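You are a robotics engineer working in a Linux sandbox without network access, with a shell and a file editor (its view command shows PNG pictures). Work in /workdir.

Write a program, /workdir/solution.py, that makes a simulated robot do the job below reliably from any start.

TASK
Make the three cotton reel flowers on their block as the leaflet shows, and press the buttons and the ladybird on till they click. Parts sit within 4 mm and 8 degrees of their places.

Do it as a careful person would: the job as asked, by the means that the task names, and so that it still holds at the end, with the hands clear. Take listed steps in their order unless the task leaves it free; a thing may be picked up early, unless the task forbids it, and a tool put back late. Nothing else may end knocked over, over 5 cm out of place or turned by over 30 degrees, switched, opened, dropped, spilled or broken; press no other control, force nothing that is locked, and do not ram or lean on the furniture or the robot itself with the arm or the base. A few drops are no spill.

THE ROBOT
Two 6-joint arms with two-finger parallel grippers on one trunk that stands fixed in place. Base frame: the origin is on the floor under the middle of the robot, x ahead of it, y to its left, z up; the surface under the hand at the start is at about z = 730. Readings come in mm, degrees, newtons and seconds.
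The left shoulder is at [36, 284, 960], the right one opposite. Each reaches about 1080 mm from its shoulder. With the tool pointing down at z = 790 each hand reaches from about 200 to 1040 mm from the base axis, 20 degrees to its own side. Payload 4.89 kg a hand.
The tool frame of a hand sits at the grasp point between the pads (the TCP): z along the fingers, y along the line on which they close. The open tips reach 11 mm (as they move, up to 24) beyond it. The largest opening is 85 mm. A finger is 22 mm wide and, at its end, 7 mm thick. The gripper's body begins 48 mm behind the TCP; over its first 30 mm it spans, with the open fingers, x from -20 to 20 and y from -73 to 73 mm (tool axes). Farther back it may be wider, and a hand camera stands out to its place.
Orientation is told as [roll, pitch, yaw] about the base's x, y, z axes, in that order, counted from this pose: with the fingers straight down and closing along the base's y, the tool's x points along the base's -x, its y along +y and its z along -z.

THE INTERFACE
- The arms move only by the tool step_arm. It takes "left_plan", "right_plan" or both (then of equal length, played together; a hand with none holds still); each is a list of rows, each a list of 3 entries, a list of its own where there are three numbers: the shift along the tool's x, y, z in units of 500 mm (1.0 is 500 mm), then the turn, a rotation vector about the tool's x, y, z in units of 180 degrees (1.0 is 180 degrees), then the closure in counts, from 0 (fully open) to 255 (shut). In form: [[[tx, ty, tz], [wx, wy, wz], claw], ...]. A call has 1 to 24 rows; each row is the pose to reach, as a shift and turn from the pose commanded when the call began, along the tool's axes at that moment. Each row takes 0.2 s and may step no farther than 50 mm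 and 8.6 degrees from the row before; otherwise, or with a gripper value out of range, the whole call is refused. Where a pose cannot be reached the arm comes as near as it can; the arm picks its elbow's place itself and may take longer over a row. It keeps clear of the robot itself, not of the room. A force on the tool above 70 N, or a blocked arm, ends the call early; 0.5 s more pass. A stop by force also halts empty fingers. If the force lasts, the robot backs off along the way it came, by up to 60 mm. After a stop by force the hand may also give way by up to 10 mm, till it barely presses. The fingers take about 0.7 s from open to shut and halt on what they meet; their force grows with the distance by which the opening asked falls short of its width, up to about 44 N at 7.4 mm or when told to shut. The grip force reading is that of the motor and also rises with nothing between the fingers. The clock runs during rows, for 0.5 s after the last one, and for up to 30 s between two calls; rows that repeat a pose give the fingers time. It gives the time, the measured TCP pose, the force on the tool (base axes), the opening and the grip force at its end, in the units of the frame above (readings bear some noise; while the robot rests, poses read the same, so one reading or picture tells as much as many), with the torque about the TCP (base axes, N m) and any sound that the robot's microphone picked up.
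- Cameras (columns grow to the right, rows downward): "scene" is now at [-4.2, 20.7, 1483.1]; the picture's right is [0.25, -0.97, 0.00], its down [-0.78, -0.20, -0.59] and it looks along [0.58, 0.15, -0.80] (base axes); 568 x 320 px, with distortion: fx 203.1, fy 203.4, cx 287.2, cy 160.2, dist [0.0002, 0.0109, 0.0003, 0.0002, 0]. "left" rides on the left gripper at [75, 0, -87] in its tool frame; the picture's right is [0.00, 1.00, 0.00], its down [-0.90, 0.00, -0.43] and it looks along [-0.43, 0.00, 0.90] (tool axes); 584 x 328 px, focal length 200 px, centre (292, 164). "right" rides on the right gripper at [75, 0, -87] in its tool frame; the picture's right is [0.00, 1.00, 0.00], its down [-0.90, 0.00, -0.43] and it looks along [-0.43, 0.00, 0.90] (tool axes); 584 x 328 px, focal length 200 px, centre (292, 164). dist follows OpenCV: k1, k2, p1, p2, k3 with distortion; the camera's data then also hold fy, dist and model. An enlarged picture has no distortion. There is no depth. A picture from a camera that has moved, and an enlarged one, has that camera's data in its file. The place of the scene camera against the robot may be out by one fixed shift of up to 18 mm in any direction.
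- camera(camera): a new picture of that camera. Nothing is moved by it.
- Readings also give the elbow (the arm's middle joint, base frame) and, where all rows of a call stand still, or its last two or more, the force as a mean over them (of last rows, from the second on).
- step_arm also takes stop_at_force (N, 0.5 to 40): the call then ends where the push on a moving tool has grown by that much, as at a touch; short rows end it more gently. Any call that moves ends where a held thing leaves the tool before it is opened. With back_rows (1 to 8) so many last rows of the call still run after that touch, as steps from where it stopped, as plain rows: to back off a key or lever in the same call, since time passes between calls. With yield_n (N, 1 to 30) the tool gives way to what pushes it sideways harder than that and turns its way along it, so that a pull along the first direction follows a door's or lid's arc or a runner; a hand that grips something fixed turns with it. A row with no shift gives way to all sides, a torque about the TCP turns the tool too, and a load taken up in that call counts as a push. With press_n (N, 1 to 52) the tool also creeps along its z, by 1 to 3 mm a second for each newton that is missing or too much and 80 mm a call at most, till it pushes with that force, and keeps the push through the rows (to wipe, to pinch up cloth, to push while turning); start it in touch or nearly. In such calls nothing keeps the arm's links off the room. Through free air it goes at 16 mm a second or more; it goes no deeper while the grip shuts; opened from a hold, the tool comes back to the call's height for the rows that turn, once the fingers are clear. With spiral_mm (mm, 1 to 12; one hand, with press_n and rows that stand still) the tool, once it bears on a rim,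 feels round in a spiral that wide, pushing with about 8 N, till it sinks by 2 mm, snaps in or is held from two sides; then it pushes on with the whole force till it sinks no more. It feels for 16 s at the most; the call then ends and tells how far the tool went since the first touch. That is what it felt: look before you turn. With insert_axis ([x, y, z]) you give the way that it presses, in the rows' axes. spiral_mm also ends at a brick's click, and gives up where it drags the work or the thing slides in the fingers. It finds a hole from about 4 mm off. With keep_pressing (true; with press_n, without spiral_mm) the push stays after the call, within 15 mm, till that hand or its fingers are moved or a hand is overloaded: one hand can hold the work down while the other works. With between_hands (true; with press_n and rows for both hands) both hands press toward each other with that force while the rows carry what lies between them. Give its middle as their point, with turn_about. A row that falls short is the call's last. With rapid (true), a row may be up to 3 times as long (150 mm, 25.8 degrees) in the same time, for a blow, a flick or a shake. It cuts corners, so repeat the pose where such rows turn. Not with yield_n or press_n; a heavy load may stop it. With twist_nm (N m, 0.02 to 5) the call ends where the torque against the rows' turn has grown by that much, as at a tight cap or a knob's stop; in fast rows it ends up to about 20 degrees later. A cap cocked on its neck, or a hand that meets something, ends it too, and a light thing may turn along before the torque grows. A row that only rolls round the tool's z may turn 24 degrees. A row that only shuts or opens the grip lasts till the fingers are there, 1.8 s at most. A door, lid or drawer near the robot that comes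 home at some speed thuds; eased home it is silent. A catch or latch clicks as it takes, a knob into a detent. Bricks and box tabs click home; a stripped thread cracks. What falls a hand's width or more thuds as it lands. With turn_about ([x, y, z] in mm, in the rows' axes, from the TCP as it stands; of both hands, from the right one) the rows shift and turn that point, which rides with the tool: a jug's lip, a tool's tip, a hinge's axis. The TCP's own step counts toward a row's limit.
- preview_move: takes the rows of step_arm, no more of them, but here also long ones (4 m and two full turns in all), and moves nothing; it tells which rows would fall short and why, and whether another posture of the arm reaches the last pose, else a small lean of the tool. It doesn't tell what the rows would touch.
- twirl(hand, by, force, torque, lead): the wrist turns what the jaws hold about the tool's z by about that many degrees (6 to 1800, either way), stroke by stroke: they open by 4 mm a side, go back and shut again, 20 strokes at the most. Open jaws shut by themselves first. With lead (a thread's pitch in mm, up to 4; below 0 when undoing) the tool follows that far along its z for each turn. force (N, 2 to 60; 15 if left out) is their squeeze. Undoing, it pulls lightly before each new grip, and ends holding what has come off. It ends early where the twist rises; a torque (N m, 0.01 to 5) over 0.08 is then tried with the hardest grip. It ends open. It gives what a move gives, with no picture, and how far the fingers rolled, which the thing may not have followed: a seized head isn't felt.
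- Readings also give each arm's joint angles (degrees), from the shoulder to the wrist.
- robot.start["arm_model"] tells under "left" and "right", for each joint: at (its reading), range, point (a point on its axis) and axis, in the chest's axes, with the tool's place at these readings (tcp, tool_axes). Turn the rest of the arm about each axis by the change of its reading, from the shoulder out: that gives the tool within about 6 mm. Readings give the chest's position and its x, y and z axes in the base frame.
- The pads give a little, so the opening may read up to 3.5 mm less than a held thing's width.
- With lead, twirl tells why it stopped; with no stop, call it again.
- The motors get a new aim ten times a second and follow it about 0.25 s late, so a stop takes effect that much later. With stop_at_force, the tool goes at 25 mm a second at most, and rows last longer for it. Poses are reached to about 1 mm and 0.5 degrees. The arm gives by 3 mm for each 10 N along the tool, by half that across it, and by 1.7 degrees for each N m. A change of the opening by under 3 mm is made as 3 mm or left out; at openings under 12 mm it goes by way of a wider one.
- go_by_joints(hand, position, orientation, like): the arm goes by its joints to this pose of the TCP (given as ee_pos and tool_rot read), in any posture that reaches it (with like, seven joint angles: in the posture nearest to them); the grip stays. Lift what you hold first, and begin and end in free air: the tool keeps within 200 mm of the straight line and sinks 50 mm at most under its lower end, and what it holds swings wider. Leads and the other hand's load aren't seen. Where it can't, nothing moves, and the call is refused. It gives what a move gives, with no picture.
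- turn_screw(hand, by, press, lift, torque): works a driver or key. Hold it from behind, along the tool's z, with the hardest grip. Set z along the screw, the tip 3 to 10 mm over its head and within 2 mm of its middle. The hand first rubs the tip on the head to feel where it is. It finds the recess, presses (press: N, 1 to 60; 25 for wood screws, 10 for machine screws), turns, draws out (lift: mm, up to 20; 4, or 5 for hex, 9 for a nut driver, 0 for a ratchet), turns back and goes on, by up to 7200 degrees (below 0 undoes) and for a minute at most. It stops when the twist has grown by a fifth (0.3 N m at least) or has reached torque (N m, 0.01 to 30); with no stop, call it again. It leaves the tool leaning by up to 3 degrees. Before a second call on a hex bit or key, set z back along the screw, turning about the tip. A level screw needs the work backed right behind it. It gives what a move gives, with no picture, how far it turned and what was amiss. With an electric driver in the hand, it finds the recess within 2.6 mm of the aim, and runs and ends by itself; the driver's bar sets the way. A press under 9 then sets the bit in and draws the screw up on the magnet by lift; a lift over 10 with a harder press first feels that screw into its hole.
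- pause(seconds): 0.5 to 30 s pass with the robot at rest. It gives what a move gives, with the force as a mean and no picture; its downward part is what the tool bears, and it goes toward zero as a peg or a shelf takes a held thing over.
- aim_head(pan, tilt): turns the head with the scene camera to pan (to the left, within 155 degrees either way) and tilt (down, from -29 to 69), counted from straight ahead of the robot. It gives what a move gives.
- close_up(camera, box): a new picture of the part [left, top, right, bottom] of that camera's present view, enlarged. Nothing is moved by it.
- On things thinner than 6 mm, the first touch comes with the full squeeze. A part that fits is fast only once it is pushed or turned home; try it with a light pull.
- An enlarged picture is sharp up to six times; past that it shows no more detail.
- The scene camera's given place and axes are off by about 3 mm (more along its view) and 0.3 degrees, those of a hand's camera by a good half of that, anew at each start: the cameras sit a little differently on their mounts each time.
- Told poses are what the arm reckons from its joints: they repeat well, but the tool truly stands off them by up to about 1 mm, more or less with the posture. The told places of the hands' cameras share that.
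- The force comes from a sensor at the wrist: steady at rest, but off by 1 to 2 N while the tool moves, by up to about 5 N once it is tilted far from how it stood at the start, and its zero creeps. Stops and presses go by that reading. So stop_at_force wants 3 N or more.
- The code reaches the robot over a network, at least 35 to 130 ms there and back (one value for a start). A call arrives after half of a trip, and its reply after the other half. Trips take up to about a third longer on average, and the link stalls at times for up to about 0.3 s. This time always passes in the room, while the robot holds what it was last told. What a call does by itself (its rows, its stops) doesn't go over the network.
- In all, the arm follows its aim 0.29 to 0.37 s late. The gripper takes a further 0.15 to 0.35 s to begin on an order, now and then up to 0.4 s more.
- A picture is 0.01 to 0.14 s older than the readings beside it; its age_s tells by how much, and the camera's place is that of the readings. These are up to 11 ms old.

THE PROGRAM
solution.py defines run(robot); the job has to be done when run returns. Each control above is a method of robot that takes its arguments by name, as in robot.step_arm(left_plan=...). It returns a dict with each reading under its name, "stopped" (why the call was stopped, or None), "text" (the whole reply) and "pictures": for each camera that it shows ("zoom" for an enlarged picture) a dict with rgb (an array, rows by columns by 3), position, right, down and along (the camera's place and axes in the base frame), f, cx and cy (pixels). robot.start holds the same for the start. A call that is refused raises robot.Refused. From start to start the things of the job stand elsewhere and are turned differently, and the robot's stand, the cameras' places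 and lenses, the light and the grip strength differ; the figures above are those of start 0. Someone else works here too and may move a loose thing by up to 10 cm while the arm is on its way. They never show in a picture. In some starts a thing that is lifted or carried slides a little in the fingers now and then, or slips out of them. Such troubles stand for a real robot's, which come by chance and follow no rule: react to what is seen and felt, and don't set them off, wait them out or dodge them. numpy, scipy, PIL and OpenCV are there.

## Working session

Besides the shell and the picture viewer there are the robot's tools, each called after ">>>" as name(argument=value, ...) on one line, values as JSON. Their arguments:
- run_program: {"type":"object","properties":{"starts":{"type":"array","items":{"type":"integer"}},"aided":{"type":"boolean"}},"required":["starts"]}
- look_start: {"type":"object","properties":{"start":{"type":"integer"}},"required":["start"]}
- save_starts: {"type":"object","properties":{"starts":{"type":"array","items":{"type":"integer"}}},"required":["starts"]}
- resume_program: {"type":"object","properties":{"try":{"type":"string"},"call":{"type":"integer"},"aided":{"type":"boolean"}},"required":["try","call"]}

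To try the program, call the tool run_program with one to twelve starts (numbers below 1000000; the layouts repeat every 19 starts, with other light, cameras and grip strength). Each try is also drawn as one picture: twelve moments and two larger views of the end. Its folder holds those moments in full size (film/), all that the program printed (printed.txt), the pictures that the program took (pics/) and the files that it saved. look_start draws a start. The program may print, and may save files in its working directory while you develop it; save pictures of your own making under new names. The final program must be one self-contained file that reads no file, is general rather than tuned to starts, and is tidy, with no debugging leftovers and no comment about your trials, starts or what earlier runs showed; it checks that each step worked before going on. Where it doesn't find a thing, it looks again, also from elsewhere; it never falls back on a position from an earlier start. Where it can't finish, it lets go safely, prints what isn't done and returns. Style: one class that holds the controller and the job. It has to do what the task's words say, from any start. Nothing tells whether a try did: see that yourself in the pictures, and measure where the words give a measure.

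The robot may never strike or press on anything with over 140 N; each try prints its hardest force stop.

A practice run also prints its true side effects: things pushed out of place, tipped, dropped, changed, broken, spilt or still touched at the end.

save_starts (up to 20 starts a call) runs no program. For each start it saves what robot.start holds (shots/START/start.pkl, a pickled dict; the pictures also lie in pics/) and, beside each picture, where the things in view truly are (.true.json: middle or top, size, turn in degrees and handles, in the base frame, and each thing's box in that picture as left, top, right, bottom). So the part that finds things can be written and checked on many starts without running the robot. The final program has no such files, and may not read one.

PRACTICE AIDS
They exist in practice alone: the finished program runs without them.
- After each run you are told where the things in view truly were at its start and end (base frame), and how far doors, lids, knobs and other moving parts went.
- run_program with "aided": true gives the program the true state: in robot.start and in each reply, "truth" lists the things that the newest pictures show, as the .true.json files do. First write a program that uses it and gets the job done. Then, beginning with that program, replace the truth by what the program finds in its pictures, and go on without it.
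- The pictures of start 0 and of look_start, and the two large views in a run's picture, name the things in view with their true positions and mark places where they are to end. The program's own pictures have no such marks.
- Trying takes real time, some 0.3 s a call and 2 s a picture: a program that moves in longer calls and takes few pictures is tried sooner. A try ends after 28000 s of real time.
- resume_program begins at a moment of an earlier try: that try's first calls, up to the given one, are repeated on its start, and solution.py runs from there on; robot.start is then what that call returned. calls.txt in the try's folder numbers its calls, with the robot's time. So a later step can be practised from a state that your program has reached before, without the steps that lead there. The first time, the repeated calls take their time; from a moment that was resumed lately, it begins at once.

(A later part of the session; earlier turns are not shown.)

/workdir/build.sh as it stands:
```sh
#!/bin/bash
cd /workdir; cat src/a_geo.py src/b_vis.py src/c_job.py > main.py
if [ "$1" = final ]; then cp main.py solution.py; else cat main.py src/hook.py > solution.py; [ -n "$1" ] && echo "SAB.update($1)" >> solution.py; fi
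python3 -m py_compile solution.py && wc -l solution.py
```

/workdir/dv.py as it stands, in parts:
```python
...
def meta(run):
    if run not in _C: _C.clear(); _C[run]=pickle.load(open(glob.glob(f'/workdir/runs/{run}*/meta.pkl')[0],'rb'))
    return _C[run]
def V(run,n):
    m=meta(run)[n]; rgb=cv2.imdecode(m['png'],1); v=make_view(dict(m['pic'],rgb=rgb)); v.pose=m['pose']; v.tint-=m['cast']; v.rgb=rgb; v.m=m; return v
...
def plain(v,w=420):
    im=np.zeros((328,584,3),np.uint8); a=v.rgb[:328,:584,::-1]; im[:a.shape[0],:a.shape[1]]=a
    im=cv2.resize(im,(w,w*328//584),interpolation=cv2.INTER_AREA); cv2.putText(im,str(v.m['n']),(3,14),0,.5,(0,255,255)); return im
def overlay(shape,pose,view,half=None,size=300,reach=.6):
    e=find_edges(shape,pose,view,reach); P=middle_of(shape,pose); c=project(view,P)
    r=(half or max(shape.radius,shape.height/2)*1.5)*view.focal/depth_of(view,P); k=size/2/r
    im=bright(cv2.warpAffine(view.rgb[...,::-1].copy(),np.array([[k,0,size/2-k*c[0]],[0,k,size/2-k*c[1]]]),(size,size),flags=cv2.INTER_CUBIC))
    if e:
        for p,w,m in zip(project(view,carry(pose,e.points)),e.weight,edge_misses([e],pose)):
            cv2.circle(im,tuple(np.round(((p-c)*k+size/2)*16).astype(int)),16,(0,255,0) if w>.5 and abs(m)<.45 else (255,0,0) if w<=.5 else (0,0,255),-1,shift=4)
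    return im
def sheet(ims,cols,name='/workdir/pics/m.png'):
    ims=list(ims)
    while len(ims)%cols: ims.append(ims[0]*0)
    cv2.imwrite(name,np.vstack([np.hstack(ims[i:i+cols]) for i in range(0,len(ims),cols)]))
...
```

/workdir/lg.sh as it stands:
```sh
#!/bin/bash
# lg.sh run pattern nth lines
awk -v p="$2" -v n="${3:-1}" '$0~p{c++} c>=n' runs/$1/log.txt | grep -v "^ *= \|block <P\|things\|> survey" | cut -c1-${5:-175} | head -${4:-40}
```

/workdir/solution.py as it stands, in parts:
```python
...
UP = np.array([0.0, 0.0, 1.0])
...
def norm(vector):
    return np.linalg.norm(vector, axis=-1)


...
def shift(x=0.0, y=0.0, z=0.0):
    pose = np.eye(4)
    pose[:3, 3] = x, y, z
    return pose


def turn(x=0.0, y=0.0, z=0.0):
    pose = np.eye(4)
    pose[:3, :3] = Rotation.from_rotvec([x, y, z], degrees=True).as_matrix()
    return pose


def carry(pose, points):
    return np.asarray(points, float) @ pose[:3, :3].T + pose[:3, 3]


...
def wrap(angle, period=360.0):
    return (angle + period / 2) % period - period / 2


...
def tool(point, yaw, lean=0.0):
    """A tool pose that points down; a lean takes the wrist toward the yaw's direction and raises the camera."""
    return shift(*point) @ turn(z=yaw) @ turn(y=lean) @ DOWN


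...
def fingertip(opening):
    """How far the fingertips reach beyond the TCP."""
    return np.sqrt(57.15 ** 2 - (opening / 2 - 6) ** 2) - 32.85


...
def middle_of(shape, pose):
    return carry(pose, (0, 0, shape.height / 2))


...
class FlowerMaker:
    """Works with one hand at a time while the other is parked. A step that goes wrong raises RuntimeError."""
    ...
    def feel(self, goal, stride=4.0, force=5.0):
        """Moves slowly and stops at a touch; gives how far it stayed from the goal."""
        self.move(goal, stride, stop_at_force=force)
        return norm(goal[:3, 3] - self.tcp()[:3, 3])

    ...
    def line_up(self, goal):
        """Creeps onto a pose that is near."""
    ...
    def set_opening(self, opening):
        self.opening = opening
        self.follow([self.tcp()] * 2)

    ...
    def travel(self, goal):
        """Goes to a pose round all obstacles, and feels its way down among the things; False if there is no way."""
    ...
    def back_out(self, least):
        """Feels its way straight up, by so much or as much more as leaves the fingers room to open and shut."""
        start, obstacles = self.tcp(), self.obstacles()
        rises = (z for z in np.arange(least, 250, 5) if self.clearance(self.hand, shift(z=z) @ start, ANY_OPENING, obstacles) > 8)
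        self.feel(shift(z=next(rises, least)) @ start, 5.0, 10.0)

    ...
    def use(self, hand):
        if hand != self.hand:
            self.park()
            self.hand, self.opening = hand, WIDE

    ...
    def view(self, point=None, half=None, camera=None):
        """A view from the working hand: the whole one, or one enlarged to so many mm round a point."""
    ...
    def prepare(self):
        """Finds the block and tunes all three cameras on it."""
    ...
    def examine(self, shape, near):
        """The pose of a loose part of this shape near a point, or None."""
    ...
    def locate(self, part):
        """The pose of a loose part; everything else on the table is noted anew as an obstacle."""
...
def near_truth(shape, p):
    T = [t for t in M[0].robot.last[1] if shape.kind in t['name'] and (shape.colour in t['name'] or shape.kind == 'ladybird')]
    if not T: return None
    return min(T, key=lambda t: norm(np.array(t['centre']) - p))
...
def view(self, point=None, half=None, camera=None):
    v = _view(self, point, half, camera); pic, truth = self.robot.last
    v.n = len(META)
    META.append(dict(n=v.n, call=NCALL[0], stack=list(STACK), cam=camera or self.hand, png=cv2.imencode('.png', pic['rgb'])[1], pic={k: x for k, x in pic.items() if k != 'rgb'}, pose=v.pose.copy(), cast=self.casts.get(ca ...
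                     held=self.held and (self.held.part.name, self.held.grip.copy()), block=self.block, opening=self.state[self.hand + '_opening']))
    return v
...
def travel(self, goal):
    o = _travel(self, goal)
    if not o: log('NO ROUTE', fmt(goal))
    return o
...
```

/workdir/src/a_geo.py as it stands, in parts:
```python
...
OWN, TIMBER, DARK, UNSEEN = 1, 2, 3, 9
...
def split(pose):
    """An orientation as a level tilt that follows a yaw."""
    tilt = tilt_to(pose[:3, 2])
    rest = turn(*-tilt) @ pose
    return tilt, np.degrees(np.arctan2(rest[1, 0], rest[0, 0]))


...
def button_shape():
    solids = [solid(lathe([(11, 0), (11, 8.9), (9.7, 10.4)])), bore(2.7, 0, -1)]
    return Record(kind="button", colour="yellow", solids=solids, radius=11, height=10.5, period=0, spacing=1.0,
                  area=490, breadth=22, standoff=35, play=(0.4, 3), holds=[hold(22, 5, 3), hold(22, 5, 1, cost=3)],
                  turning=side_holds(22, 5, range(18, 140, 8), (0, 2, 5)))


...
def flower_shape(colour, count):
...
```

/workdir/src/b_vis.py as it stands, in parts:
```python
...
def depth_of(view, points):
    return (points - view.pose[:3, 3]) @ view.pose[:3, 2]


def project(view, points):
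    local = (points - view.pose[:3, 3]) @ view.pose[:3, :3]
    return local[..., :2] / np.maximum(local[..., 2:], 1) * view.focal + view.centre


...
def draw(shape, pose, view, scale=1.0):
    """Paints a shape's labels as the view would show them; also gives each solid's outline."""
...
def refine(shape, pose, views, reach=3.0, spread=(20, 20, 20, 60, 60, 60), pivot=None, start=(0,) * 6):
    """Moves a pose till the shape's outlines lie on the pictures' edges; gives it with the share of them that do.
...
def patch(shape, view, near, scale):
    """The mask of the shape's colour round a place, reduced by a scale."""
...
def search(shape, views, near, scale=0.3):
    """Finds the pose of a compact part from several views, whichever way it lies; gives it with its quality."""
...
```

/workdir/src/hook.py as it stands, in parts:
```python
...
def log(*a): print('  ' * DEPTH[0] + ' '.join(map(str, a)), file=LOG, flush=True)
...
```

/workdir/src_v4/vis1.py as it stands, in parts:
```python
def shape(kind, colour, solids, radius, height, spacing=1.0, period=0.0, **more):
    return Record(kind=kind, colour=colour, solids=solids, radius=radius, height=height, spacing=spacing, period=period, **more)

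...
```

```bash
cd /workdir; for r in runs/01[3-9]* runs/02[0-4]* runs/031*; do [ -f $r/log.txt ] && awk -v r=$(basename $r) '/^ *> (fit|pick|insert|find_mouth|check_grip|lower|settle|set_down) /{last=$2" "$3" "$4} /held thing left/{print r, last, $0}' $r/log.txt | sed 's/  */ /g; s/stopped in row.*//' | cut -c1-150; done
```

```text
017_start1 find_mouth pink flower #462 {} [625.4, -65.5, 880.6] F [1.1, -1.1, -0.9] op 0.0 
017_start1 find_mouth pink flower #488 {} [569.8, 247.4, 927.0] F [0.9, 0.1, 0.0] op 0.0 
017_start4 find_mouth ladybird #126 #128 {} [394.1, 189.7, 847.8] F [-0.1, -0.8, -0.1] op 0.0 
017_start4 find_mouth ladybird #161 #169 {} [458.4, 70.0, 941.2] F [0.4, -0.2, 0.0] op 0.0 
017_start4 find_mouth ladybird #202 #207 {} [584.3, 135.2, 841.8] F [0.0, -0.2, 0.2] op 0.0 
017_start4 find_mouth ladybird #250 #252 {} [623.3, 106.9, 879.5] F [0.3, -0.3, 0.2] op 0.0 
017_start4 find_mouth ladybird #295 #297 {} [574.3, 168.0, 848.6] F [0.3, -0.6, 0.5] op 0.0 
017_start4 find_mouth ladybird #340 #342 {} [577.4, 203.9, 847.2] F [0.4, -1.1, 1.0] op 0.0 
017_start4 find_mouth ladybird #385 #387 {} [577.5, 201.1, 833.1] F [0.8, -0.4, 0.3] op 0.0 
017_start4 find_mouth ladybird #431 #433 {} [585.3, 197.1, 833.6] F [1.1, 0.2, 0.6] op 0.0 
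017_start4 find_mouth ladybird #476 #478 {} [576.5, 195.9, 843.6] F [1.4, 0.2, 0.4] op 0.0 
017_start4 find_mouth ladybird #522 #524 {} [585.4, 198.7, 833.3] F [1.3, 0.3, 0.0] op 0.0 
017_start4 find_mouth ladybird #567 #569 {} [548.0, 196.9, 836.5] F [1.5, -0.3, 0.3] op 0.0 
020_start14 find_mouth orange reel #392 {} [356.6, 344.6, 982.4] F [1.2, 2.5, 0.6] op 0.0 
020_start3 find_mouth button on #756 {} [439.7, -139.1, 861.8] F [-1.7, 1.1, 0.2] op 0.0 
024_start10 find_mouth button on #777 {} [442.4, 51.0, 908.0] F [0.6, -0.1, -0.5] op 0.0 
024_start12 find_mouth button on #800 {} [468.5, 41.0, 892.9] F [0.4, -0.1, -0.6] op 0.0 
024_start13 set_down [1] #347 #351 {'stop_at_force': 15} [579.3, 317.7, 1061.2] F [-0.3, -0.5, 0.7] op 0.0 
024_start13 find_mouth medium stem #401 {'stop_at_force': 15} [640.5, 226.7, 836.5] F [-0.1, -0.2, 0.7] op 0.0 
024_start16 find_mouth purple reel #342 {} [624.4, 576.4, 901.4] F [3.1, 1.5, 3.9] op 0.0 
024_start7 find_mouth ladybird #82 #84 {} [420.1, 104.0, 840.7] F [0.2, -0.7, 0.2] op 0.0 
024_start7 find_mouth long stem #292 {} [563.6, 322.5, 1043.0] F [-0.6, -0.5, -0.1] op 0.0 
024_start9 set_down [7] #342 #347 {'stop_at_force': 15} [418.4, 310.5, 814.5] F [-0.2, 4.7, -0.6] op 0.0 
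031_start39 find_mouth medium stem #270 {} [552.3, 91.6, 936.1] F [-0.5, 0.6, -0.2] op 0.0 
031_start39 pick pink reel #402 {'stop_at_force': 15.0} [517.4, 430.2, 810.3] F [0.1, -1.7, -1.4] op 0.0 
031_start41 find_mouth button on #703 {} [450.6, -80.7, 875.6] F [0.5, 1.3, 0.7] op 0.0 
```

```bash
cd /workdir && ./lg.sh 033_start65 "> fit orange flower" 2 22 200; echo; ./lg.sh 033_start67 "> fit pink flower" 2 30 200 | grep -v "feel"
```

```text
> fit orange flower #894 right
  > locate orange flower #894 right
    > examine flower [535.6 -17.1 744.2] #894 right
      - search flower (view view view) [535.6 -17.1 744.2] = (<T [539.2 -17.1 742. ] t5.3 y-121.7> 0.74)
  > restage orange flower <T [539.2 -17.1 742. ] t5.3 y-121.7> [2] #913 right
    > pick orange flower <T [531.1 -16.4 753.7] t41.6 y4.0> #913 right
      ~ refine flower [296] by [0.1 0.1 0.1] [-0.   0.   0.3] share 0.81 err [ 1.3  0.4 -0.9] tilt 174.7/175 yaw -23.6
      - feel <T [531.2 -16.2 753.8] t41.6 y3.7> = 0.35
!! TROUBLE orange flower the fingers did not close on it
> recover #920 right
  - feel <T [531.4 -17.4 797.8] t41.9 y3.9> 5.00 10.00 = 4.27
> fit orange flower #928 right
  > locate orange flower #928 right
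    > examine flower [532.5 -13.1 744.2] #928 right
      - search flower (view view view) [532.5 -13.1 744.2] = (<T [535.9 -12.9 741.9] t5.2 y-63.4> 0.70)
  > restage orange flower <T [535.9 -12.9 741.9] t5.2 y-63.4> [2] #947 right
    > pick orange flower <T [528.5 -15.5 753.8] t39.9 y28.3> #947 right
      ~ refine flower [308] by [0.1 0.2 0.1] [-0.   0.   0.2] share 0.76 err [ 1.   0.8 -0.9] tilt 174.8/175 yaw 23.4
      - feel <T [528.6 -15.3 754. ] t39.9 y28.1> = 0.72
!! TROUBLE orange flower the fingers did not close on it
> recover #954 right
  - feel <T [527.8 -15.3 806.8] t41.4 y28.0> 5.00 10.00 = 12.70

> fit pink flower #1307 right
  > locate pink flower #1307 right
    > examine flower [ 688.2 -147.4  744.1] #1307 right
      - search flower (view view view) [ 688.2 -147.4  744.1] = (<T [ 693.2 -148.1  741.7] t0.4 y-44.8> 0.70)
  > restage pink flower <T [ 693.2 -148.1  741.7] t0.4 y-44.8> [2] #1323 right
    > pick pink flower <T [ 687.4 -152.1  751.9] t42.3 y33.9> #1323 right
      ~ refine flower [420] by [-0.   0.1  0. ] [-0.  -0.  -0.1] share 0.93 
!! TROUBLE pink flower the fingers did not close on it
> recover #1330 right
> fit pink flower #1339 right
  > locate pink flower #1339 right
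    > examine flower [ 693.7 -146.8  744.1] #1339 right
      - search flower (view view view) [ 693.7 -146.8  744.1] = (<T [ 699.  -147.7  741.5] t0.4 y-33.1> 0.74)
  > restage pink flower <T [ 699.  -147.7  741.5] t0.4 y-33.1> [2] #1355 right
    > pick pink flower <T [ 697.5 -156.   750.8] t48.3 y79.4> #1355 right
      ~ refine flower [432] by [ 0. -0. -0.] [-0.   0.   0.1] share 0.87 
!! TROUBLE pink flower the fingers did not close on it
> recover #1362 right
> fit pink flower #1371 right
  > locate pink flower #1371 right
    > examine flower [ 693.9 -148.1  744.1] #1371 right
      - search flower (view view view) [ 693.9 -148.1  744.1] = (<T [ 698.9 -148.8  741.6] t0.3 y-40.5> 0.74)
  > restage pink flower <T [ 698.9 -148.8  741.6] t0.3 y-40.5> [2] #1387 right
    > pick pink flower <T [ 688.4 -147.6  748.4] t42.1 y-6.8> #1387 right
      ~ refine flower [444] by [0. 0. 0.] [ 0.  -0.  -0.1] share 0.90 
```

```bash
cd /workdir && sed -n '917,922p' runs/033_start65/calls.txt | cut -c1-260; ls runs/033_start65 | head; cat > /tmp/t2.py <<'EOF'
exec(open('/workdir/dv.py').read().split("if __name__")[0])
ims=[plain(V('033_start65',n)) for n in (289,290,296)]+[plain(V('033_start67',n)) for n in (413,420,432)]
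sheet(ims,3)
EOF
python3 /tmp/t2.py; grep -A12 "> fit pink flower" runs/033_start67/log.txt | grep -v "things\|block <P\|survey" | sed -n '60,100p' | cut -c1-170
```

```text
917 1391.7 s step_arm
918 1391.8 s close_up
919 1394.7 s step_arm
920 1397.6 s step_arm
921 1399.8 s step_arm
922 1402.6 s step_arm
calls.txt
film
film.png
log.txt
meta.pkl
pics
printed.txt
solution.py
      = <T [ 718.9 -148.3  741.7] t0.2 y-35.8>
    = <T [ 718.9 -148.3  741.7] t0.2 y-35.8>
  > restage pink flower <T [ 718.9 -148.3  741.7] t0.2 y-35.8> [2] #1451 right
    > pick pink flower <T [ 713.9 -155.2  751. ] t48.2 y54.2> #1451 right
      ~ refine flower [468] by [-0.   0.1  0. ] [-0.   0.   0.1] share 0.83 
      - feel <T [ 713.9 -155.1  751. ] t48.2 y54.1> = 0.71
--
> fit pink flower #1490 right
  > locate pink flower #1490 right
    > examine flower [397.9 288.2 744.1] #1490 right
      - search flower (view view view) [397.9 288.2 744.1] = (<P [405.8 292.9 729.6] t0.6 y44.6> 0.59)
      ~ refine flower [473, 474, 475] by [ 0.  0. -0.] [-0. -0.  0.] share 0.79 
      = <P [405.8 292.9 729.6] t0.0 y44.7>
    = <P [405.8 292.9 729.6] t0.0 y44.7>
  > pick pink flower <T [405.8 292.9 759.7] t0.0 y10.9> #1506 left
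    ~ refine flower [480] by [-0.1 -0.  -0. ] [-0.   0.   0.1] share 0.98 
    - feel <T [405.7 292.9 759.7] t0.0 y11.0> = 0.79
```

View /workdir/pics/m.png

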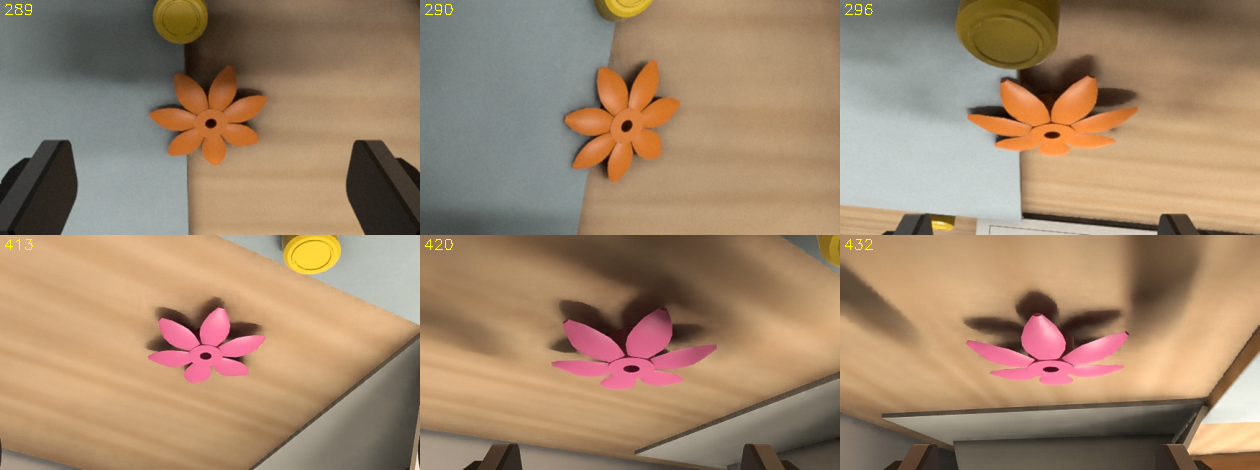

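```bash
cd /workdir && mkdir -p exp && cat > exp/petal.py <<'EOF'

def build(self):
    self.prepare()
    for part in [p for p in self.parts if p.shape.kind == 'flower']:
        self.part = part; pose = self.locate(part); self.use('right')
        if norm(split(pose)[0]) > 3: print(part.name, 'tilted'); continue
        out = []
        for share, lean in ((0, 0), (0.25, 0), (0.5, 0), (0, 30), (0.5, 30)):
            base = wrap(90 + share * part.shape.period - split(pose)[1] * 0, 360)
            cands = [pose @ turn(z=-90 + (k + share) * part.shape.period) for k in range(int(round(360 / part.shape.period)))]
            c = min(cands, key=lambda q: abs(split(q)[1]))
            t = tool(c[:3, 3], split(c)[1], lean)
            tip = carry(t, (11 if lean else 0, 0, fingertip(50))); tip2 = carry(t, (-11 if lean else 0, 0, fingertip(50)))
            low = min((tip, tip2), key=lambda p: p[2])
            t = shift(*(pose[:3, 3] + 0.8 * UP - low)) @ t
            if lean: t = shift(*carry(turn(z=split(c)[1]), (-(4.4 / np.tan(np.radians(lean)) - 4.4 * np.tan(np.radians(lean))) / 2 * np.sign((t[:3, 3] - low) @ c[:3, 0]), 0, 0))) @ t
            self.opening = 72
            if not self.travel(shift(z=35) @ t): print('no way'); continue
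            self.line_up(shift(z=6) @ t); self.feel(t, 2.0); self.set_opening(0); op = self.state['right_opening']
            self.feel(shift(z=15) @ t, 3.0); v = self.view(pose[:3, 3] + 20 * UP, 45); tr = near_truth(part.shape, pose[:3, 3])
            out.append('share %.2f lean %d op %.1f/%.1f lifted %s tilt %s dyaw %.0f' % (share, lean, op, self.state['right_opening'], tr and np.array(tr['centre']) - middle_of(part.shape, pose), tr and tr['tilt'], wrap(tr['yaw'] - split(pose)[1], part.shape.period) if tr else 0))
            self.feel(t, 3.0); self.set_opening(72); self.back_out(35)
            pose = self.examine(part.shape, middle_of(part.shape, pose))
            if pose is None: break
            self.use('right')
        print(part.name); print('\n'.join(out))
FlowerMaker.build = build
EOF
./build.sh && cat exp/petal.py >> solution.py && grep -B1 -A14 "^=== .* 9$" all_truth.txt | grep tin | cut -c1-90
```

```text
1833 solution.py
   orange tin flower [575.0, -31.0, 744.0] [56.0, 57.0, 12.0] 90.0 0 [738.0, 750.0]
   pink tin flower [580.0, -147.0, 744.0] [58.0, 52.0, 12.0] -172.0 0 [738.0, 750.0]
   purple tin flower [490.0, -128.0, 744.0] [58.0, 58.0, 12.0] 90.0 0 [738.0, 750.0]
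```

>>> run_program(starts=[9], aided=true)

```text
start 9: the program ran to its end; ended at 697 s after 489 calls; force stops 0; side effects: none; picture: runs/034_start9/film.png
truly, at the start (base frame, mm): flower block middle [471.0, 145.0, 751.0], turned -12.0 degrees; short green stem middle [585.0, 422.0, 801.0], turned 90.0 degrees; pink cotton reel middle [503.0, 564.0, 758.0], turned -150.0 degrees; pink tin flower middle [580.0, -147.0, 744.0], turned -172.0 degrees; long green stem middle [585.0, 538.0, 828.0], turned 90.0 degrees; purple cotton reel middle [383.0, 534.0, 758.0], turned -168.0 degrees; purple tin flower middle [490.0, -128.0, 744.0], turned 90.0 degrees; medium green stem middle [585.0, 480.0, 814.0], turned 90.0 degrees; orange cotton reel middle [392.0, 631.0, 750.0], turned -138.0 degrees; orange tin flower middle [575.0, -31.0, 744.0], turned 90.0 degrees; yellow button middle [503.0, -40.0, 743.0], turned -126.0 degrees; yellow button middle [555.0, -85.0, 743.0], turned -164.0 degrees; yellow button middle [454.0, -194.0, 735.0], turned -139.0 degrees; wooden ladybird middle [468.0, 1.0, 745.0], turned 87.0 degrees; flower leaflet middle [726.0, 200.0, 863.0], turned -90.0 degrees; petal board middle [490.0, -80.0, 734.0], turned -90.0 degrees
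truly, at the end (base frame, mm): flower block middle [471.0, 145.0, 751.0], turned -12.0 degrees; short green stem middle [585.0, 422.0, 801.0], turned 90.0 degrees; pink cotton reel middle [503.0, 564.0, 758.0], turned -150.0 degrees; pink tin flower middle [575.0, -148.0, 744.0], turned -171.0 degrees; long green stem middle [585.0, 538.0, 828.0], turned 90.0 degrees; purple cotton reel middle [383.0, 534.0, 758.0], turned -168.0 degrees; purple tin flower middle [487.0, -132.0, 744.0], turned 89.0 degrees; medium green stem middle [585.0, 480.0, 814.0], turned 90.0 degrees; orange cotton reel middle [392.0, 631.0, 750.0], turned -138.0 degrees; orange tin flower middle [569.0, -37.0, 744.0], turned 93.0 degrees; yellow button middle [503.0, -43.0, 743.0], turned -126.0 degrees; yellow button middle [553.0, -89.0, 743.0], turned -159.0 degrees; yellow button middle [454.0, -194.0, 735.0], turned -139.0 degrees; wooden ladybird middle [468.0, -1.0, 745.0], turned 87.0 degrees; flower leaflet middle [726.0, 200.0, 863.0], turned -90.0 degrees; petal board middle [489.0, -83.0, 734.0], turned -90.0 degrees
pink flower
share 0.00 lean 0 op 58.0/58.0 lifted [-0.4 -0.1 14.1] tilt 0 dyaw -0
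share 0.25 lean 0 op 56.8/56.8 lifted [-0.1 -1.2 13.2] tilt 0 dyaw -0
share 0.50 lean 0 op 49.2/49.2 lifted [-0.  -0.6 14.1] tilt 1 dyaw -0
share 0.00 lean 30 op 58.0/58.0 lifted [-0.3 -0.9 13.9] tilt 1 dyaw 1
share 0.50 lean 30 op 16.1/16.1 lifted [-5.6 -1.3  8.3] tilt 1 dyaw 0
purple flower
share 0.00 lean 0 op 58.0/58.0 lifted [ 0.1 -0.2 14.2] tilt 0 dyaw -1
share 0.25 lean 0 op 57.5/57.5 lifted [-2.1 -0.8 15.1] tilt 1 dyaw -0
share 0.50 lean 0 op 54.7/54.7 lifted [-1.2 -0.6 14.3] tilt 0 dyaw -0
share 0.00 lean 30 op 58.0/58.0 lifted [ 0.4 -0.3 15.5] tilt 1 dyaw -0
share 0.50 lean 30 op 14.7/14.7 lifted [-6.5 -2.1  5.5] tilt 0 dyaw 1
orange flower
share 0.00 lean 0 op 55.7/55.7 lifted [-0.5  0.2 15.2] tilt 1 dyaw 0
share 0.25 lean 0 op 57.3/57.3 lifted [-0.2  1.3 14.9] tilt 0 dyaw -1
share 0.50 lean 0 op 55.9/55.9 lifted [-1.2  1.8 11.4] tilt 0 dyaw -0
share 0.00 lean 30 op 37.3/37.3 lifted [-3.2 -9.2 11. ] tilt 4 dyaw -6
share 0.50 lean 30 op 36.8/36.8 lifted [-6.9 10.4 11.1] tilt 5 dyaw 8
```

```bash
cd /workdir; cat > /tmp/t3.py <<'EOF'
exec(open('/workdir/dv.py').read().split("if __name__")[0])
import re
def last_exam(run,pat,k=-1):
    L=open(f'/workdir/runs/{run}/log.txt').read().split('\n'); out=[]; name=''
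    for i,l in enumerate(L):
        m=re.match(r'> fit (.*) #',l)
        if m: name=m[1]
        m=re.match(r' *> examine (\w+) \[(.*)\] #(\d+)',l)
        if m and pat in name: out.append((int(m[3]),m[2],next((x for x in L[i+1:i+6] if '- search' in x),'')[-45:]))
    return out
ims=[]
for run,pat,k in (('033_start66','button on the pink',1),('033_start44','pink flower',2),('033_start67','button on the orange',-1),('033_start57','purple flower',1),('033_start59','button on the orange',1),('033_start67','purple reel',1)):
    E=last_exam(run,pat); print(run,pat,len(E)); [print('   ',e) for e in E[:5]]
    if len(E)<2: ims+= [np.zeros((235,420,3),np.uint8)]*1; continue
    c=E[k][0]; ns=[x['n'] for x in meta(run) if x['call']>c and x['stack'][-1]=='examine'][:2]
    ims+=[plain(V(run,n)) for n in ns[:1]]
sheet(ims,3)
EOF
python3 /tmp/t3.py
```

```text
033_start66 button on the pink 7
    (781, ' 450.5 -191.1  744.1', ' (<P [ 454.3 -193.3  730.3] t2.6 y11.0> 0.65)')
    (818, '424.4  93.1 744.1', ' (<P [429.9  92.9 741.3] t83.0 y-173.8> 0.43)')
    (837, '424.5  93.  744.1', '= (<P [430.   93.  741.2] t82.6 y179.7> 0.49)')
    (856, '424.5  93.  744.1', ' (<P [430.   93.  740.9] t82.5 y-170.0> 0.47)')
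    (875, '424.5  93.1 744.1', '= (<P [430.   92.9 740.8] t82.6 y162.6> 0.46)')
033_start44 pink flower 9
    (643, ' 629.7 -277.4  743.7', ' (<P [ 630.7 -280.8  737. ] t22.8 y7.5> 0.75)')
    (695, '609.4   9.1 743.7', ' = (<P [608.2  10.4 743.3] t40.3 y28.8> 0.47)')
    (726, '609.3   9.3 743.7', ' = (<P [608.4  10.5 743.4] t40.4 y28.7> 0.49)')
    (757, '609.3  10.2 743.7', ' = (<P [608.4  10.2 743.1] t40.2 y28.9> 0.45)')
    (788, '609.2   9.5 743.7', ' = (<P [608.   10.2 743.6] t40.0 y29.0> 0.43)')
033_start67 button on the orange 7
    (1822, '391.7 -38.8 744.1', ' = (<P [391.9 -39.  738. ] t1.2 y-14.5> 0.79)')
    (1863, '472.8 240.  744.1', ' = (<P [477.6 237.8 734.1] t28.5 y61.6> 0.42)')
    (1894, '472.8 240.  744.1', ' = (<P [477.1 237.9 733.4] t32.9 y63.5> 0.49)')
    (1913, '472.8 240.  744.1', ' = (<P [477.1 238.  733.7] t29.3 y68.7> 0.54)')
    (1932, '472.9 240.  744.1', ' = (<P [477.2 238.  734.3] t28.9 y68.9> 0.57)')
033_start57 purple flower 9
    (1278, ' 427.7 -167.   743.9', ' (<P [ 432.  -168.3  737. ] t0.2 y38.0> 0.55)')
    (1349, '499.  204.  743.9', '= (<P [492.1 214.4 773.6] t24.4 y125.3> 0.58)')
    (1419, '497.3 202.3 743.9', ' = (<P [492.  214.5 773.3] t24.5 y35.3> 0.60)')
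    (1489, '497.6 202.6 743.9', ' = (<P [492.  214.5 773.4] t24.4 y35.2> 0.61)')
    (1607, '498.2 202.2 743.9', ' = (<P [492.1 214.5 773.3] t24.5 y35.3> 0.60)')
033_start59 button on the orange 1
    (1134, ' 465.6 -204.7  744.2', '= (<P [ 465.8 -205.2  738.1] t2.0 y1.2> 0.85)')
033_start67 purple reel 13
    (597, '363.3 429.3 752.1', '] = (<P [368.3 436.1 738.3] t0.1 y19.8> 0.76)')
    (654, ' 495.3 -167.6  744.1', '<P [ 516.1 -176.   733.8] t89.6 y168.6> 0.08)')
    (689, ' 495.6 -168.7  744.1', '<P [ 516.1 -176.3  734.9] t90.1 y161.3> 0.07)')
    (729, ' 495.9 -167.2  744.1', '<P [ 516.  -176.4  734.4] t89.7 y162.7> 0.07)')
    (764, ' 495.6 -168.5  744.1', '<P [ 515.9 -177.   736.5] t92.7 y161.1> 0.08)')
```

View /workdir/pics/m.png

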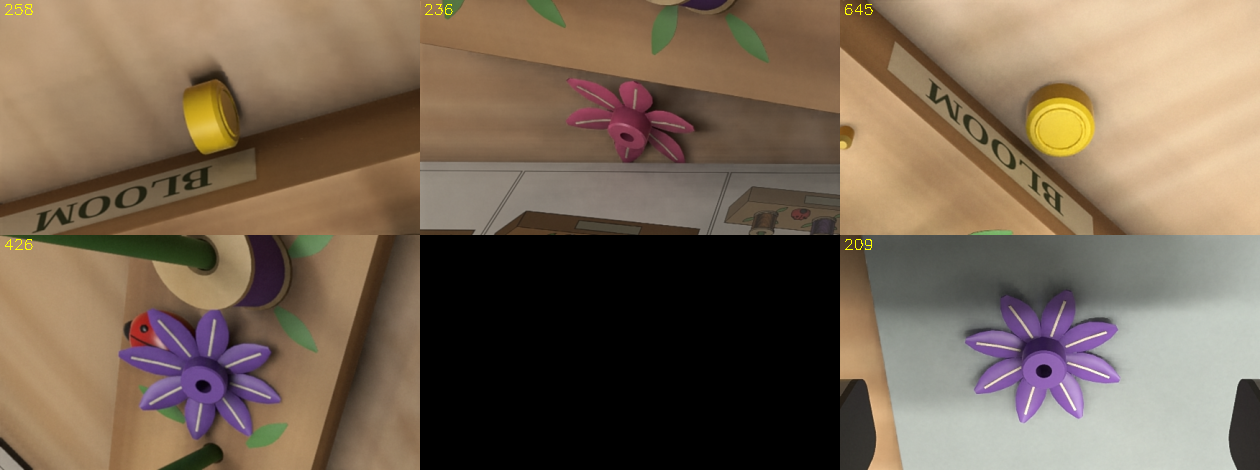

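```bash
cd /workdir && ./lg.sh 033_start57 "> fit purple flower" 2 16 170; grep -n "SABOTAGE" runs/033_start67/log.txt | cut -c1-110; grep "MOVED purple cotton" runs/033_start67/log.txt | cut -c1-120; cat > /tmp/t4.py <<'EOF'
exec(open('/workdir/dv.py').read().split("if __name__")[0])
for n in (644,645,646):
    v=V('033_start67',n); print([(t['centre'],t['tilt']) for t in v.m['truth'] if 'button' in t['name']], v.m['stack'][-1])
M=meta('033_start67')
print([(m['n'],t['centre'],t['tilt']) for m in M[195:700] for t in m['truth'] if 'purple cotton' in t['name']][::12])
EOF
python3 /tmp/t4.py; ./lg.sh 033_start67 "> fit ladybird" 1 200 150 | grep "search\|> restage\|TROUBLE\|> set_down\|SABO\|> check \|> tamp"
```

```text
> fit purple flower #1318 right
  > locate purple flower #1318 right
    > examine flower [499.  204.  743.9] #1349 left
      - search flower (view view view) [499.  204.  743.9] = (<P [492.1 214.4 773.6] t24.4 y125.3> 0.58)
      - search flower (view view view) [491.6 216.9 779. ] = (<P [489.2 210.4 780.9] t24.9 y124.9> 0.18)
!! TROUBLE purple flower it was not found
> recover #1380 left
  - feel <T [620.9 662.2 969.6] t0.2 y-59.9> 5.00 10.00 = 0.28
> fit purple flower #1388 left
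  > locate purple flower #1388 left
    > examine flower [497.3 202.3 743.9] #1419 left
      - search flower (view view view) [497.3 202.3 743.9] = (<P [492.  214.5 773.3] t24.5 y35.3> 0.60)
      - search flower (view view view) [491.5 217.  778.7] = (<P [489.3 210.3 781.5] t25.0 y125.0> 0.18)
!! TROUBLE purple flower it was not found
> recover #1450 left
  - feel <T [620.5 662.5 970.2] t0.1 y-60.1> 5.00 10.00 = 0.46
30:      !! SABOTAGE ladybird row 12 of 20 [440.3, 77.4, 861.3]
347:      !! SABOTAGE pink reel row 12 of 20 [618.5, 301.7, 873.0]
423:      !! SABOTAGE purple reel row 0 of 7 [454.5, 72.1, 926.2]
539:      !! SABOTAGE orange reel row 0 of 5 [508.3, 136.4, 890.8]
650:      !! SABOTAGE pink flower row 4 of 15 [628.7, -7.0, 906.1]
823:      !! SABOTAGE purple flower row 2 of 14 [522.0, -48.7, 918.9]
896:      !! SABOTAGE orange flower row 5 of 10 [444.6, 86.6, 953.1]
968:      !! SABOTAGE button on the purple flower row 0 of 7 [453.9, 259.5, 982.1]
1047:      !! SABOTAGE button on the orange flower row 6 of 11 [371.0, 240.4, 953.4]
1246:      !! SABOTAGE button on the pink flower row 1 of 11 [526.4, 327.7, 885.4]
[([-264.0, 690.0, 5.0], 0), ([479.0, 240.0, 735.0], 0), ([480.0, 179.0, 910.0], 0)] survey
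[([-264.0, 690.0, 5.0], 0), ([479.0, 240.0, 735.0], 0), ([480.0, 179.0, 910.0], 0)] examine
[([-264.0, 690.0, 5.0], 0), ([479.0, 240.0, 735.0], 0), ([480.0, 179.0, 910.0], 0)] examine
[(195, [368.0, 436.0, 758.0], 0), (207, [84.0, -151.0, 61.0], 90), (219, [84.0, -151.0, 61.0], 90), (231, [84.0, -151.0, 61.0], 90), (243, [84.0, -151.0, 61.0], 90), (255, [84.0, -151.0, 61.0], 90), (267, [84.0, -151.0, 61.0], 90), (279, [84.0, -151.0, 61.0], 90), (291, [84.0, -151.0, 61.0], 90), (303, [84.0, -151.0, 61.0], 90), (315, [84.0, -151.0, 61.0], 90), (327, [84.0, -151.0, 61.0], 90), (339, [84.0, -151.0, 61.0], 90), (351, [84.0, -151.0, 61.0], 90), (363, [84.0, -151.0, 61.0], 90), (375, [84.0, -151.0, 61.0], 90), (387, [84.0, -151.0, 61.0], 90), (488, [84.0, -151.0, 61.0], 90), (500, [84.0, -151.0, 61.0], 90), (512, [84.0, -151.0, 61.0], 90), (524, [84.0, -151.0, 61.0], 90), (536, [84.0, -151.0, 61.0], 90), (562, [84.0, -151.0, 61.0], 90), (574, [84.0, -151.0, 61.0], 90), (586, [84.0, -151.0, 61.0], 90), (598, [84.0, -151.0, 61.0], 90), (610, [84.0, -151.0, 61.0], 90), (622, [84.0, -151.0, 61.0], 90), (634, [84.0, -151.0, 61.0], 90), (646, [84.0, -151.0, 61.0], 90), (658, [84.0, -151.0, 61.0], 90), (670, [84.0, -151.0, 61.0], 90), (682, [84.0, -151.0, 61.0], 90)]
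      - search ladybird (view view view) [464.4 -50.1 744.1] = (<P [464.9 -50.  738.9] t1.5 y-15.1> 0.64)
      !! SABOTAGE ladybird row 12 of 20 [440.3, 77.4, 861.3]
!! TROUBLE ladybird it slipped out of the fingers
      - search ladybird (view view view) [453.   54.2 744.1] = (<T [456.1  53.6 744.4] t22.8 y80.8> 0.71)
  > restage ladybird <T [456.1  53.6 744.4] t22.8 y80.8> [2] #117 right
    > set_down [2] #125 right
      - search ladybird (view view view) [453.6  54.4 744.1] = (<T [456.8  53.7 744.6] t25.2 y126.5> 0.72)
  > restage ladybird <T [456.8  53.7 744.6] t25.2 y126.5> [2] #158 right
!! TROUBLE ladybird it slipped out of the fingers
      - search ladybird (view view view) [415.6 103.  744.1] = (<T [417.1 103.  745. ] t1.1 y-69.8> 0.54)
  > restage ladybird <T [417.1 103.  745. ] t1.1 y-69.8> [2] #195 right
    > set_down [7] #203 right
      - search ladybird (view view view) [497.3  48.8 744.1] = (<T [499.2  47.7 744.7] t23.9 y-51.6> 0.68)
  > restage ladybird <T [499.2  47.7 744.7] t23.9 y-51.6> [2] #242 right
    > set_down [2] #250 right
      - search ladybird (view view view) [497.   48.6 744.1] = (<T [499.2  47.5 744.6] t24.7 y86.3> 0.72)
  > restage ladybird <T [499.2  47.5 744.6] t24.7 y86.3> [2] #283 right
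    > set_down [2] #291 right
      - search ladybird (view view view) [496.8  48.1 744.1] = (<T [499.1  47.  744.3] t24.4 y41.4> 0.79)
  > restage ladybird <T [499.1  47.  744.3] t24.4 y41.4> [2] #324 right
    > set_down [2] #332 right
> check short stem #391 left
> check long stem #442 left
```

```bash
cd /workdir && cat > /tmp/t5.py <<'EOF'
import re,glob,numpy as np
rows=[]
for f in sorted(glob.glob('/workdir/runs/033*/log.txt')):
    L=open(f).read().split('\n')
    for i,l in enumerate(L):
        m=re.search(r'SABOTAGE (.*) row.*\[(.*)\]',l)
        if not m: continue
        p=np.array(eval(m[2])); kind='button' if 'button' in m[1] else m[1].split()[-1]; res='LOST'
        cands=[]
        for x in L[i+1:i+14]:
            if 'things' in x:
                col={'button':'ye','ladybird':'re'}.get(kind,m[1][:2])
                for t in re.finditer(col+r'\[ *(-?\d+) +(-?\d+)\](\d+)',x):
                    if int(t[3])<4000: cands.append(np.array([int(t[1]),int(t[2])]))
                break
        prev=[x for x in L[:i] if 'things' in x][-1]
        old=[np.array([int(t[1]),int(t[2])]) for t in re.finditer(r'\[ *(-?\d+) +(-?\d+)\]\d+',prev)]
        new=[c for c in cands if all(np.linalg.norm(c-o)>6 for o in old)]
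        d=min([np.linalg.norm(c-p[:2]) for c in new],default=999)
        rows.append((kind,p[2]-730-{'reel':37,'flower':30,'button':25,'ladybird':25}[kind],d))
for k in ('ladybird','reel','flower','button'):
    print(k,' '.join('%d:%d'%(h,d) for kk,h,d in sorted(rows) if kk==k))
EOF
python3 /tmp/t5.py; ./lg.sh 033_start67 "> restage ladybird" 4 14 170
```

```text
ladybird 93:61 94:175 95:999 103:77 104:12 106:26 106:114 107:81
reel 92:54 96:119 105:51 106:76 115:101 122:121 123:45 136:22 136:999 150:44 159:999 168:75 173:62 178:999 191:271 193:117 194:54 207:48 214:16 214:999 229:44
flower 134:999 146:152 158:999 158:999 159:117 160:99 165:131 168:101 169:59 191:97 192:61 192:31 193:27 193:41 207:58 219:999 221:66 221:63 232:226
button 114:90 121:999 127:999 130:999 156:125 157:129 160:42 161:31 170:16 196:999 198:999 208:999 211:84 223:999 226:999 227:128 227:25 236:999
  > restage ladybird <T [499.2  47.7 744.7] t23.9 y-51.6> [2] #242 right
    > pick ladybird <T [489.6  58.  759.1] t34.7 y-53.0> #242 right
      ~ refine ladybird [79] by [ 0.1 -0.   0.1] [ 0. -0. -0.] share 0.59 err [-2.2 -0.5  0. ] tilt 156.1/156 yaw 66.8
      - feel <T [489.7  58.  759.1] t34.8 y-53.0> = 0.32
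      - feel <T [489.9  58.2 794.3] t34.8 y-52.9> 5.00 15.00 = 0.50
    > set_down [2] #250 right
      PREVIEW right hand would fall short: row 15, 16, 17, 18, 19, 20, 21 (row 15: the arm would meet the other arm; short by 10.0 mm and 9.0 degrees; no clear posture re
      PREVIEW right hand would fall short: row 14, 15, 16, 17 (row 14: the arm would meet the other arm; short by 6.0 mm and 2.0 degrees; no clear posture reaches the las
      PREVIEW right hand would fall short: row 16, 17, 18, 19, 20, 21 (row 16: the arm would meet the other arm; short by 5.0 mm and 4.0 degrees; no clear posture reaches
      PREVIEW right hand would fall short: row 15, 16, 17 (row 15: the arm would meet the other arm; short by 41.0 mm and 18.0 degrees; no clear posture reaches the last 
      #255 {'stop_at_force': 5.0} [490.0, 57.9, 759.1] F [-0.2, 1.1, -0.9] op 25.3 stopped in row 14 (right hand): the force on the tool changed by as much as was asked; 
      - feel <T [489.6  57.8 734.7] t34.8 y-52.9> 3.00 = 24.45
      > let_go 35 #255 right
        - feel <T [490.   57.9 794.1] t34.8 y-52.9> 5.00 10.00 = 0.41
```

```bash
cd /workdir && cat > /tmp/t6.py <<'EOF'
exec(open('/workdir/dv.py').read().split("if __name__")[0])
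run='033_start67'; M=meta(run); ns=[x['n'] for x in M if x['call']>1894 and x['stack'][-1]=='examine'][:3]; print(ns)
sh=button_shape(); views=[V(run,n) for n in ns]; near=np.array([472.8,240,744.1])
p,q=search(sh,views,near); print(q,middle_of(sh,p),norm(split(p)[0]))
t,s=refine(sh,shift(479,240,730),views); print(s,middle_of(sh,t),norm(split(t)[0]))
ims=[overlay(sh,p,v,24,260) for v in views]+[overlay(sh,t,v,24,260) for v in views]
for v in views:
    m=patch(sh,v,near,1.0); c=project(v,near); r=24*v.focal/depth_of(v,near); k=130/r
    ims.append(cv2.warpAffine(np.dstack([m*255]*3).astype(np.uint8),np.array([[k,0,130-k*c[0]],[0,k,130-k*c[1]]]),(260,260)))
sheet(ims,3)
EOF
python3 /tmp/t6.py
```

```text
[601, 602, 603]
0.4887970824786223 [479.24 239.8  737.77] 32.91956921493732
0.5729434490203857 [478.7  239.12 735.6 ] 9.575772247099978
```

View /workdir/pics/m.png

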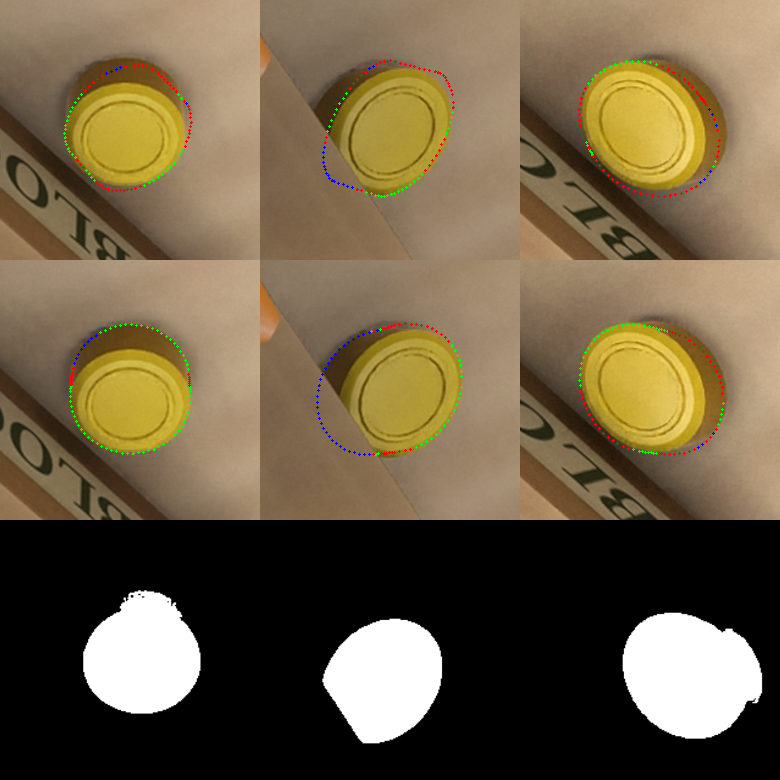

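```bash
cd /workdir && cat > /tmp/t7.py <<'EOF'
exec(open('/workdir/dv.py').read().split("if __name__")[0])
D={'yellow':[],'orange':[],'bg':[]}
for run in ('033_start67','033_start66','033_start61','031_start38','031_start41','031_start52','031_start56'):
    for m in meta(run):
        if m['stack'][-1] not in('examine','pick') or m['held'] or m['point'] is None: continue
        T=[t for t in m['truth'] if norm(np.array(t['centre'])-m['point'])<14 and t['tilt']<2 and ('button' in t['name'] or 'orange tin' in t['name'])]
        if not T: continue
        t=T[0]; sh=button_shape() if 'button' in t['name'] else flower_shape('orange',7); v=V(run,m['n'])
        P=shift(*t['centre'])@turn(z=t['yaw'])@shift(-1.4*(sh.kind=='flower'),0,-sh.height/2); P,s=refine(sh,P,[v],1.5,(.5,.5,.3,.1,.1,2))
        if s<.5: continue
        L=draw(sh,P,v)[0]==OWN; a=ndimage.binary_erosion(L,iterations=4); b=ndimage.binary_dilation(L,iterations=25)&~ndimage.binary_dilation(L,iterations=6)
        f=lambda k:np.c_[v.light[k],np.degrees(np.arctan2(v.tint[k][:,1],v.tint[k][:,0])),norm(v.tint[k])][::7]
        D[sh.colour].append(f(a)); D['bg'].append(f(b))
for k,x in D.items():
    x=np.vstack(x); print(k,len(D[k]))
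    for lo in np.arange(2.4,5.2,.4):
        y=x[(x[:,0]>lo)&(x[:,0]<lo+.4)]
        if len(y)>30: print('  L%.1f n%6d angle'%(lo+.2,len(y)),np.percentile(y[:,1],[2,10,50,90,98]).round(),'dist',np.percentile(y[:,2],[2,10,50,90,98]))
EOF
python3 /tmp/t7.py
```

```text
yellow 77
  L3.0 n    33 angle [-77. -75. -72. -71. -70.] dist [0.8  0.82 0.96 1.04 1.35]
  L3.4 n  2638 angle [-82. -81. -77. -73. -71.] dist [0.89 0.99 1.21 1.67 1.97]
  L3.8 n 14854 angle [-82. -81. -78. -72. -69.] dist [0.69 0.86 1.22 1.57 1.79]
  L4.2 n 34754 angle [-82. -81. -79. -75. -69.] dist [0.62 0.8  1.26 1.56 1.7 ]
  L4.6 n 43780 angle [-82. -82. -79. -74. -71.] dist [0.54 0.69 1.13 1.48 1.61]
  L5.0 n 23760 angle [-85. -81. -78. -72. -70.] dist [0.41 0.5  0.89 1.19 1.41]
orange 32
  L3.0 n   335 angle [-62. -60. -56. -52. -49.] dist [0.79 1.19 1.38 1.54 1.65]
  L3.4 n  2346 angle [-61. -60. -57. -51. -47.] dist [0.88 0.97 1.33 1.59 1.73]
  L3.8 n  6843 angle [-59. -57. -52. -47. -44.] dist [0.58 0.82 0.98 1.25 1.5 ]
  L4.2 n 16543 angle [-57. -54. -50. -42. -38.] dist [0.36 0.62 0.9  1.04 1.15]
  L4.6 n 18518 angle [-56. -54. -47. -40. -37.] dist [0.26 0.43 0.75 0.99 1.07]
  L5.0 n 10721 angle [-60. -56. -44. -39. -37.] dist [0.22 0.28 0.59 0.87 0.99]
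bg 109
  L2.6 n   129 angle [-50. -44. -35. -28. -22.] dist [0.73 0.82 1.   1.24 1.36]
  L3.0 n   386 angle [-81. -64. -55. -41. -32.] dist [0.07 0.1  0.73 1.02 1.32]
  L3.4 n  2568 angle [-87. -64. -56. -49. -42.] dist [0.06 0.3  0.63 0.79 0.89]
  L3.8 n  9622 angle [-161. -122.  -54.  -48.  -42.] dist [0.03 0.06 0.36 0.53 0.72]
  L4.2 n 30672 angle [-173. -158.  -52.  -48.  -44.] dist [0.03 0.04 0.3  0.37 0.44]
  L4.6 n 59469 angle [-176. -167.  -52.  -47.  -44.] dist [0.03 0.04 0.2  0.36 0.38]
  L5.0 n 37226 angle [-174. -165. -123.  -49.  -47.] dist [0.02 0.03 0.06 0.34 0.36]
```

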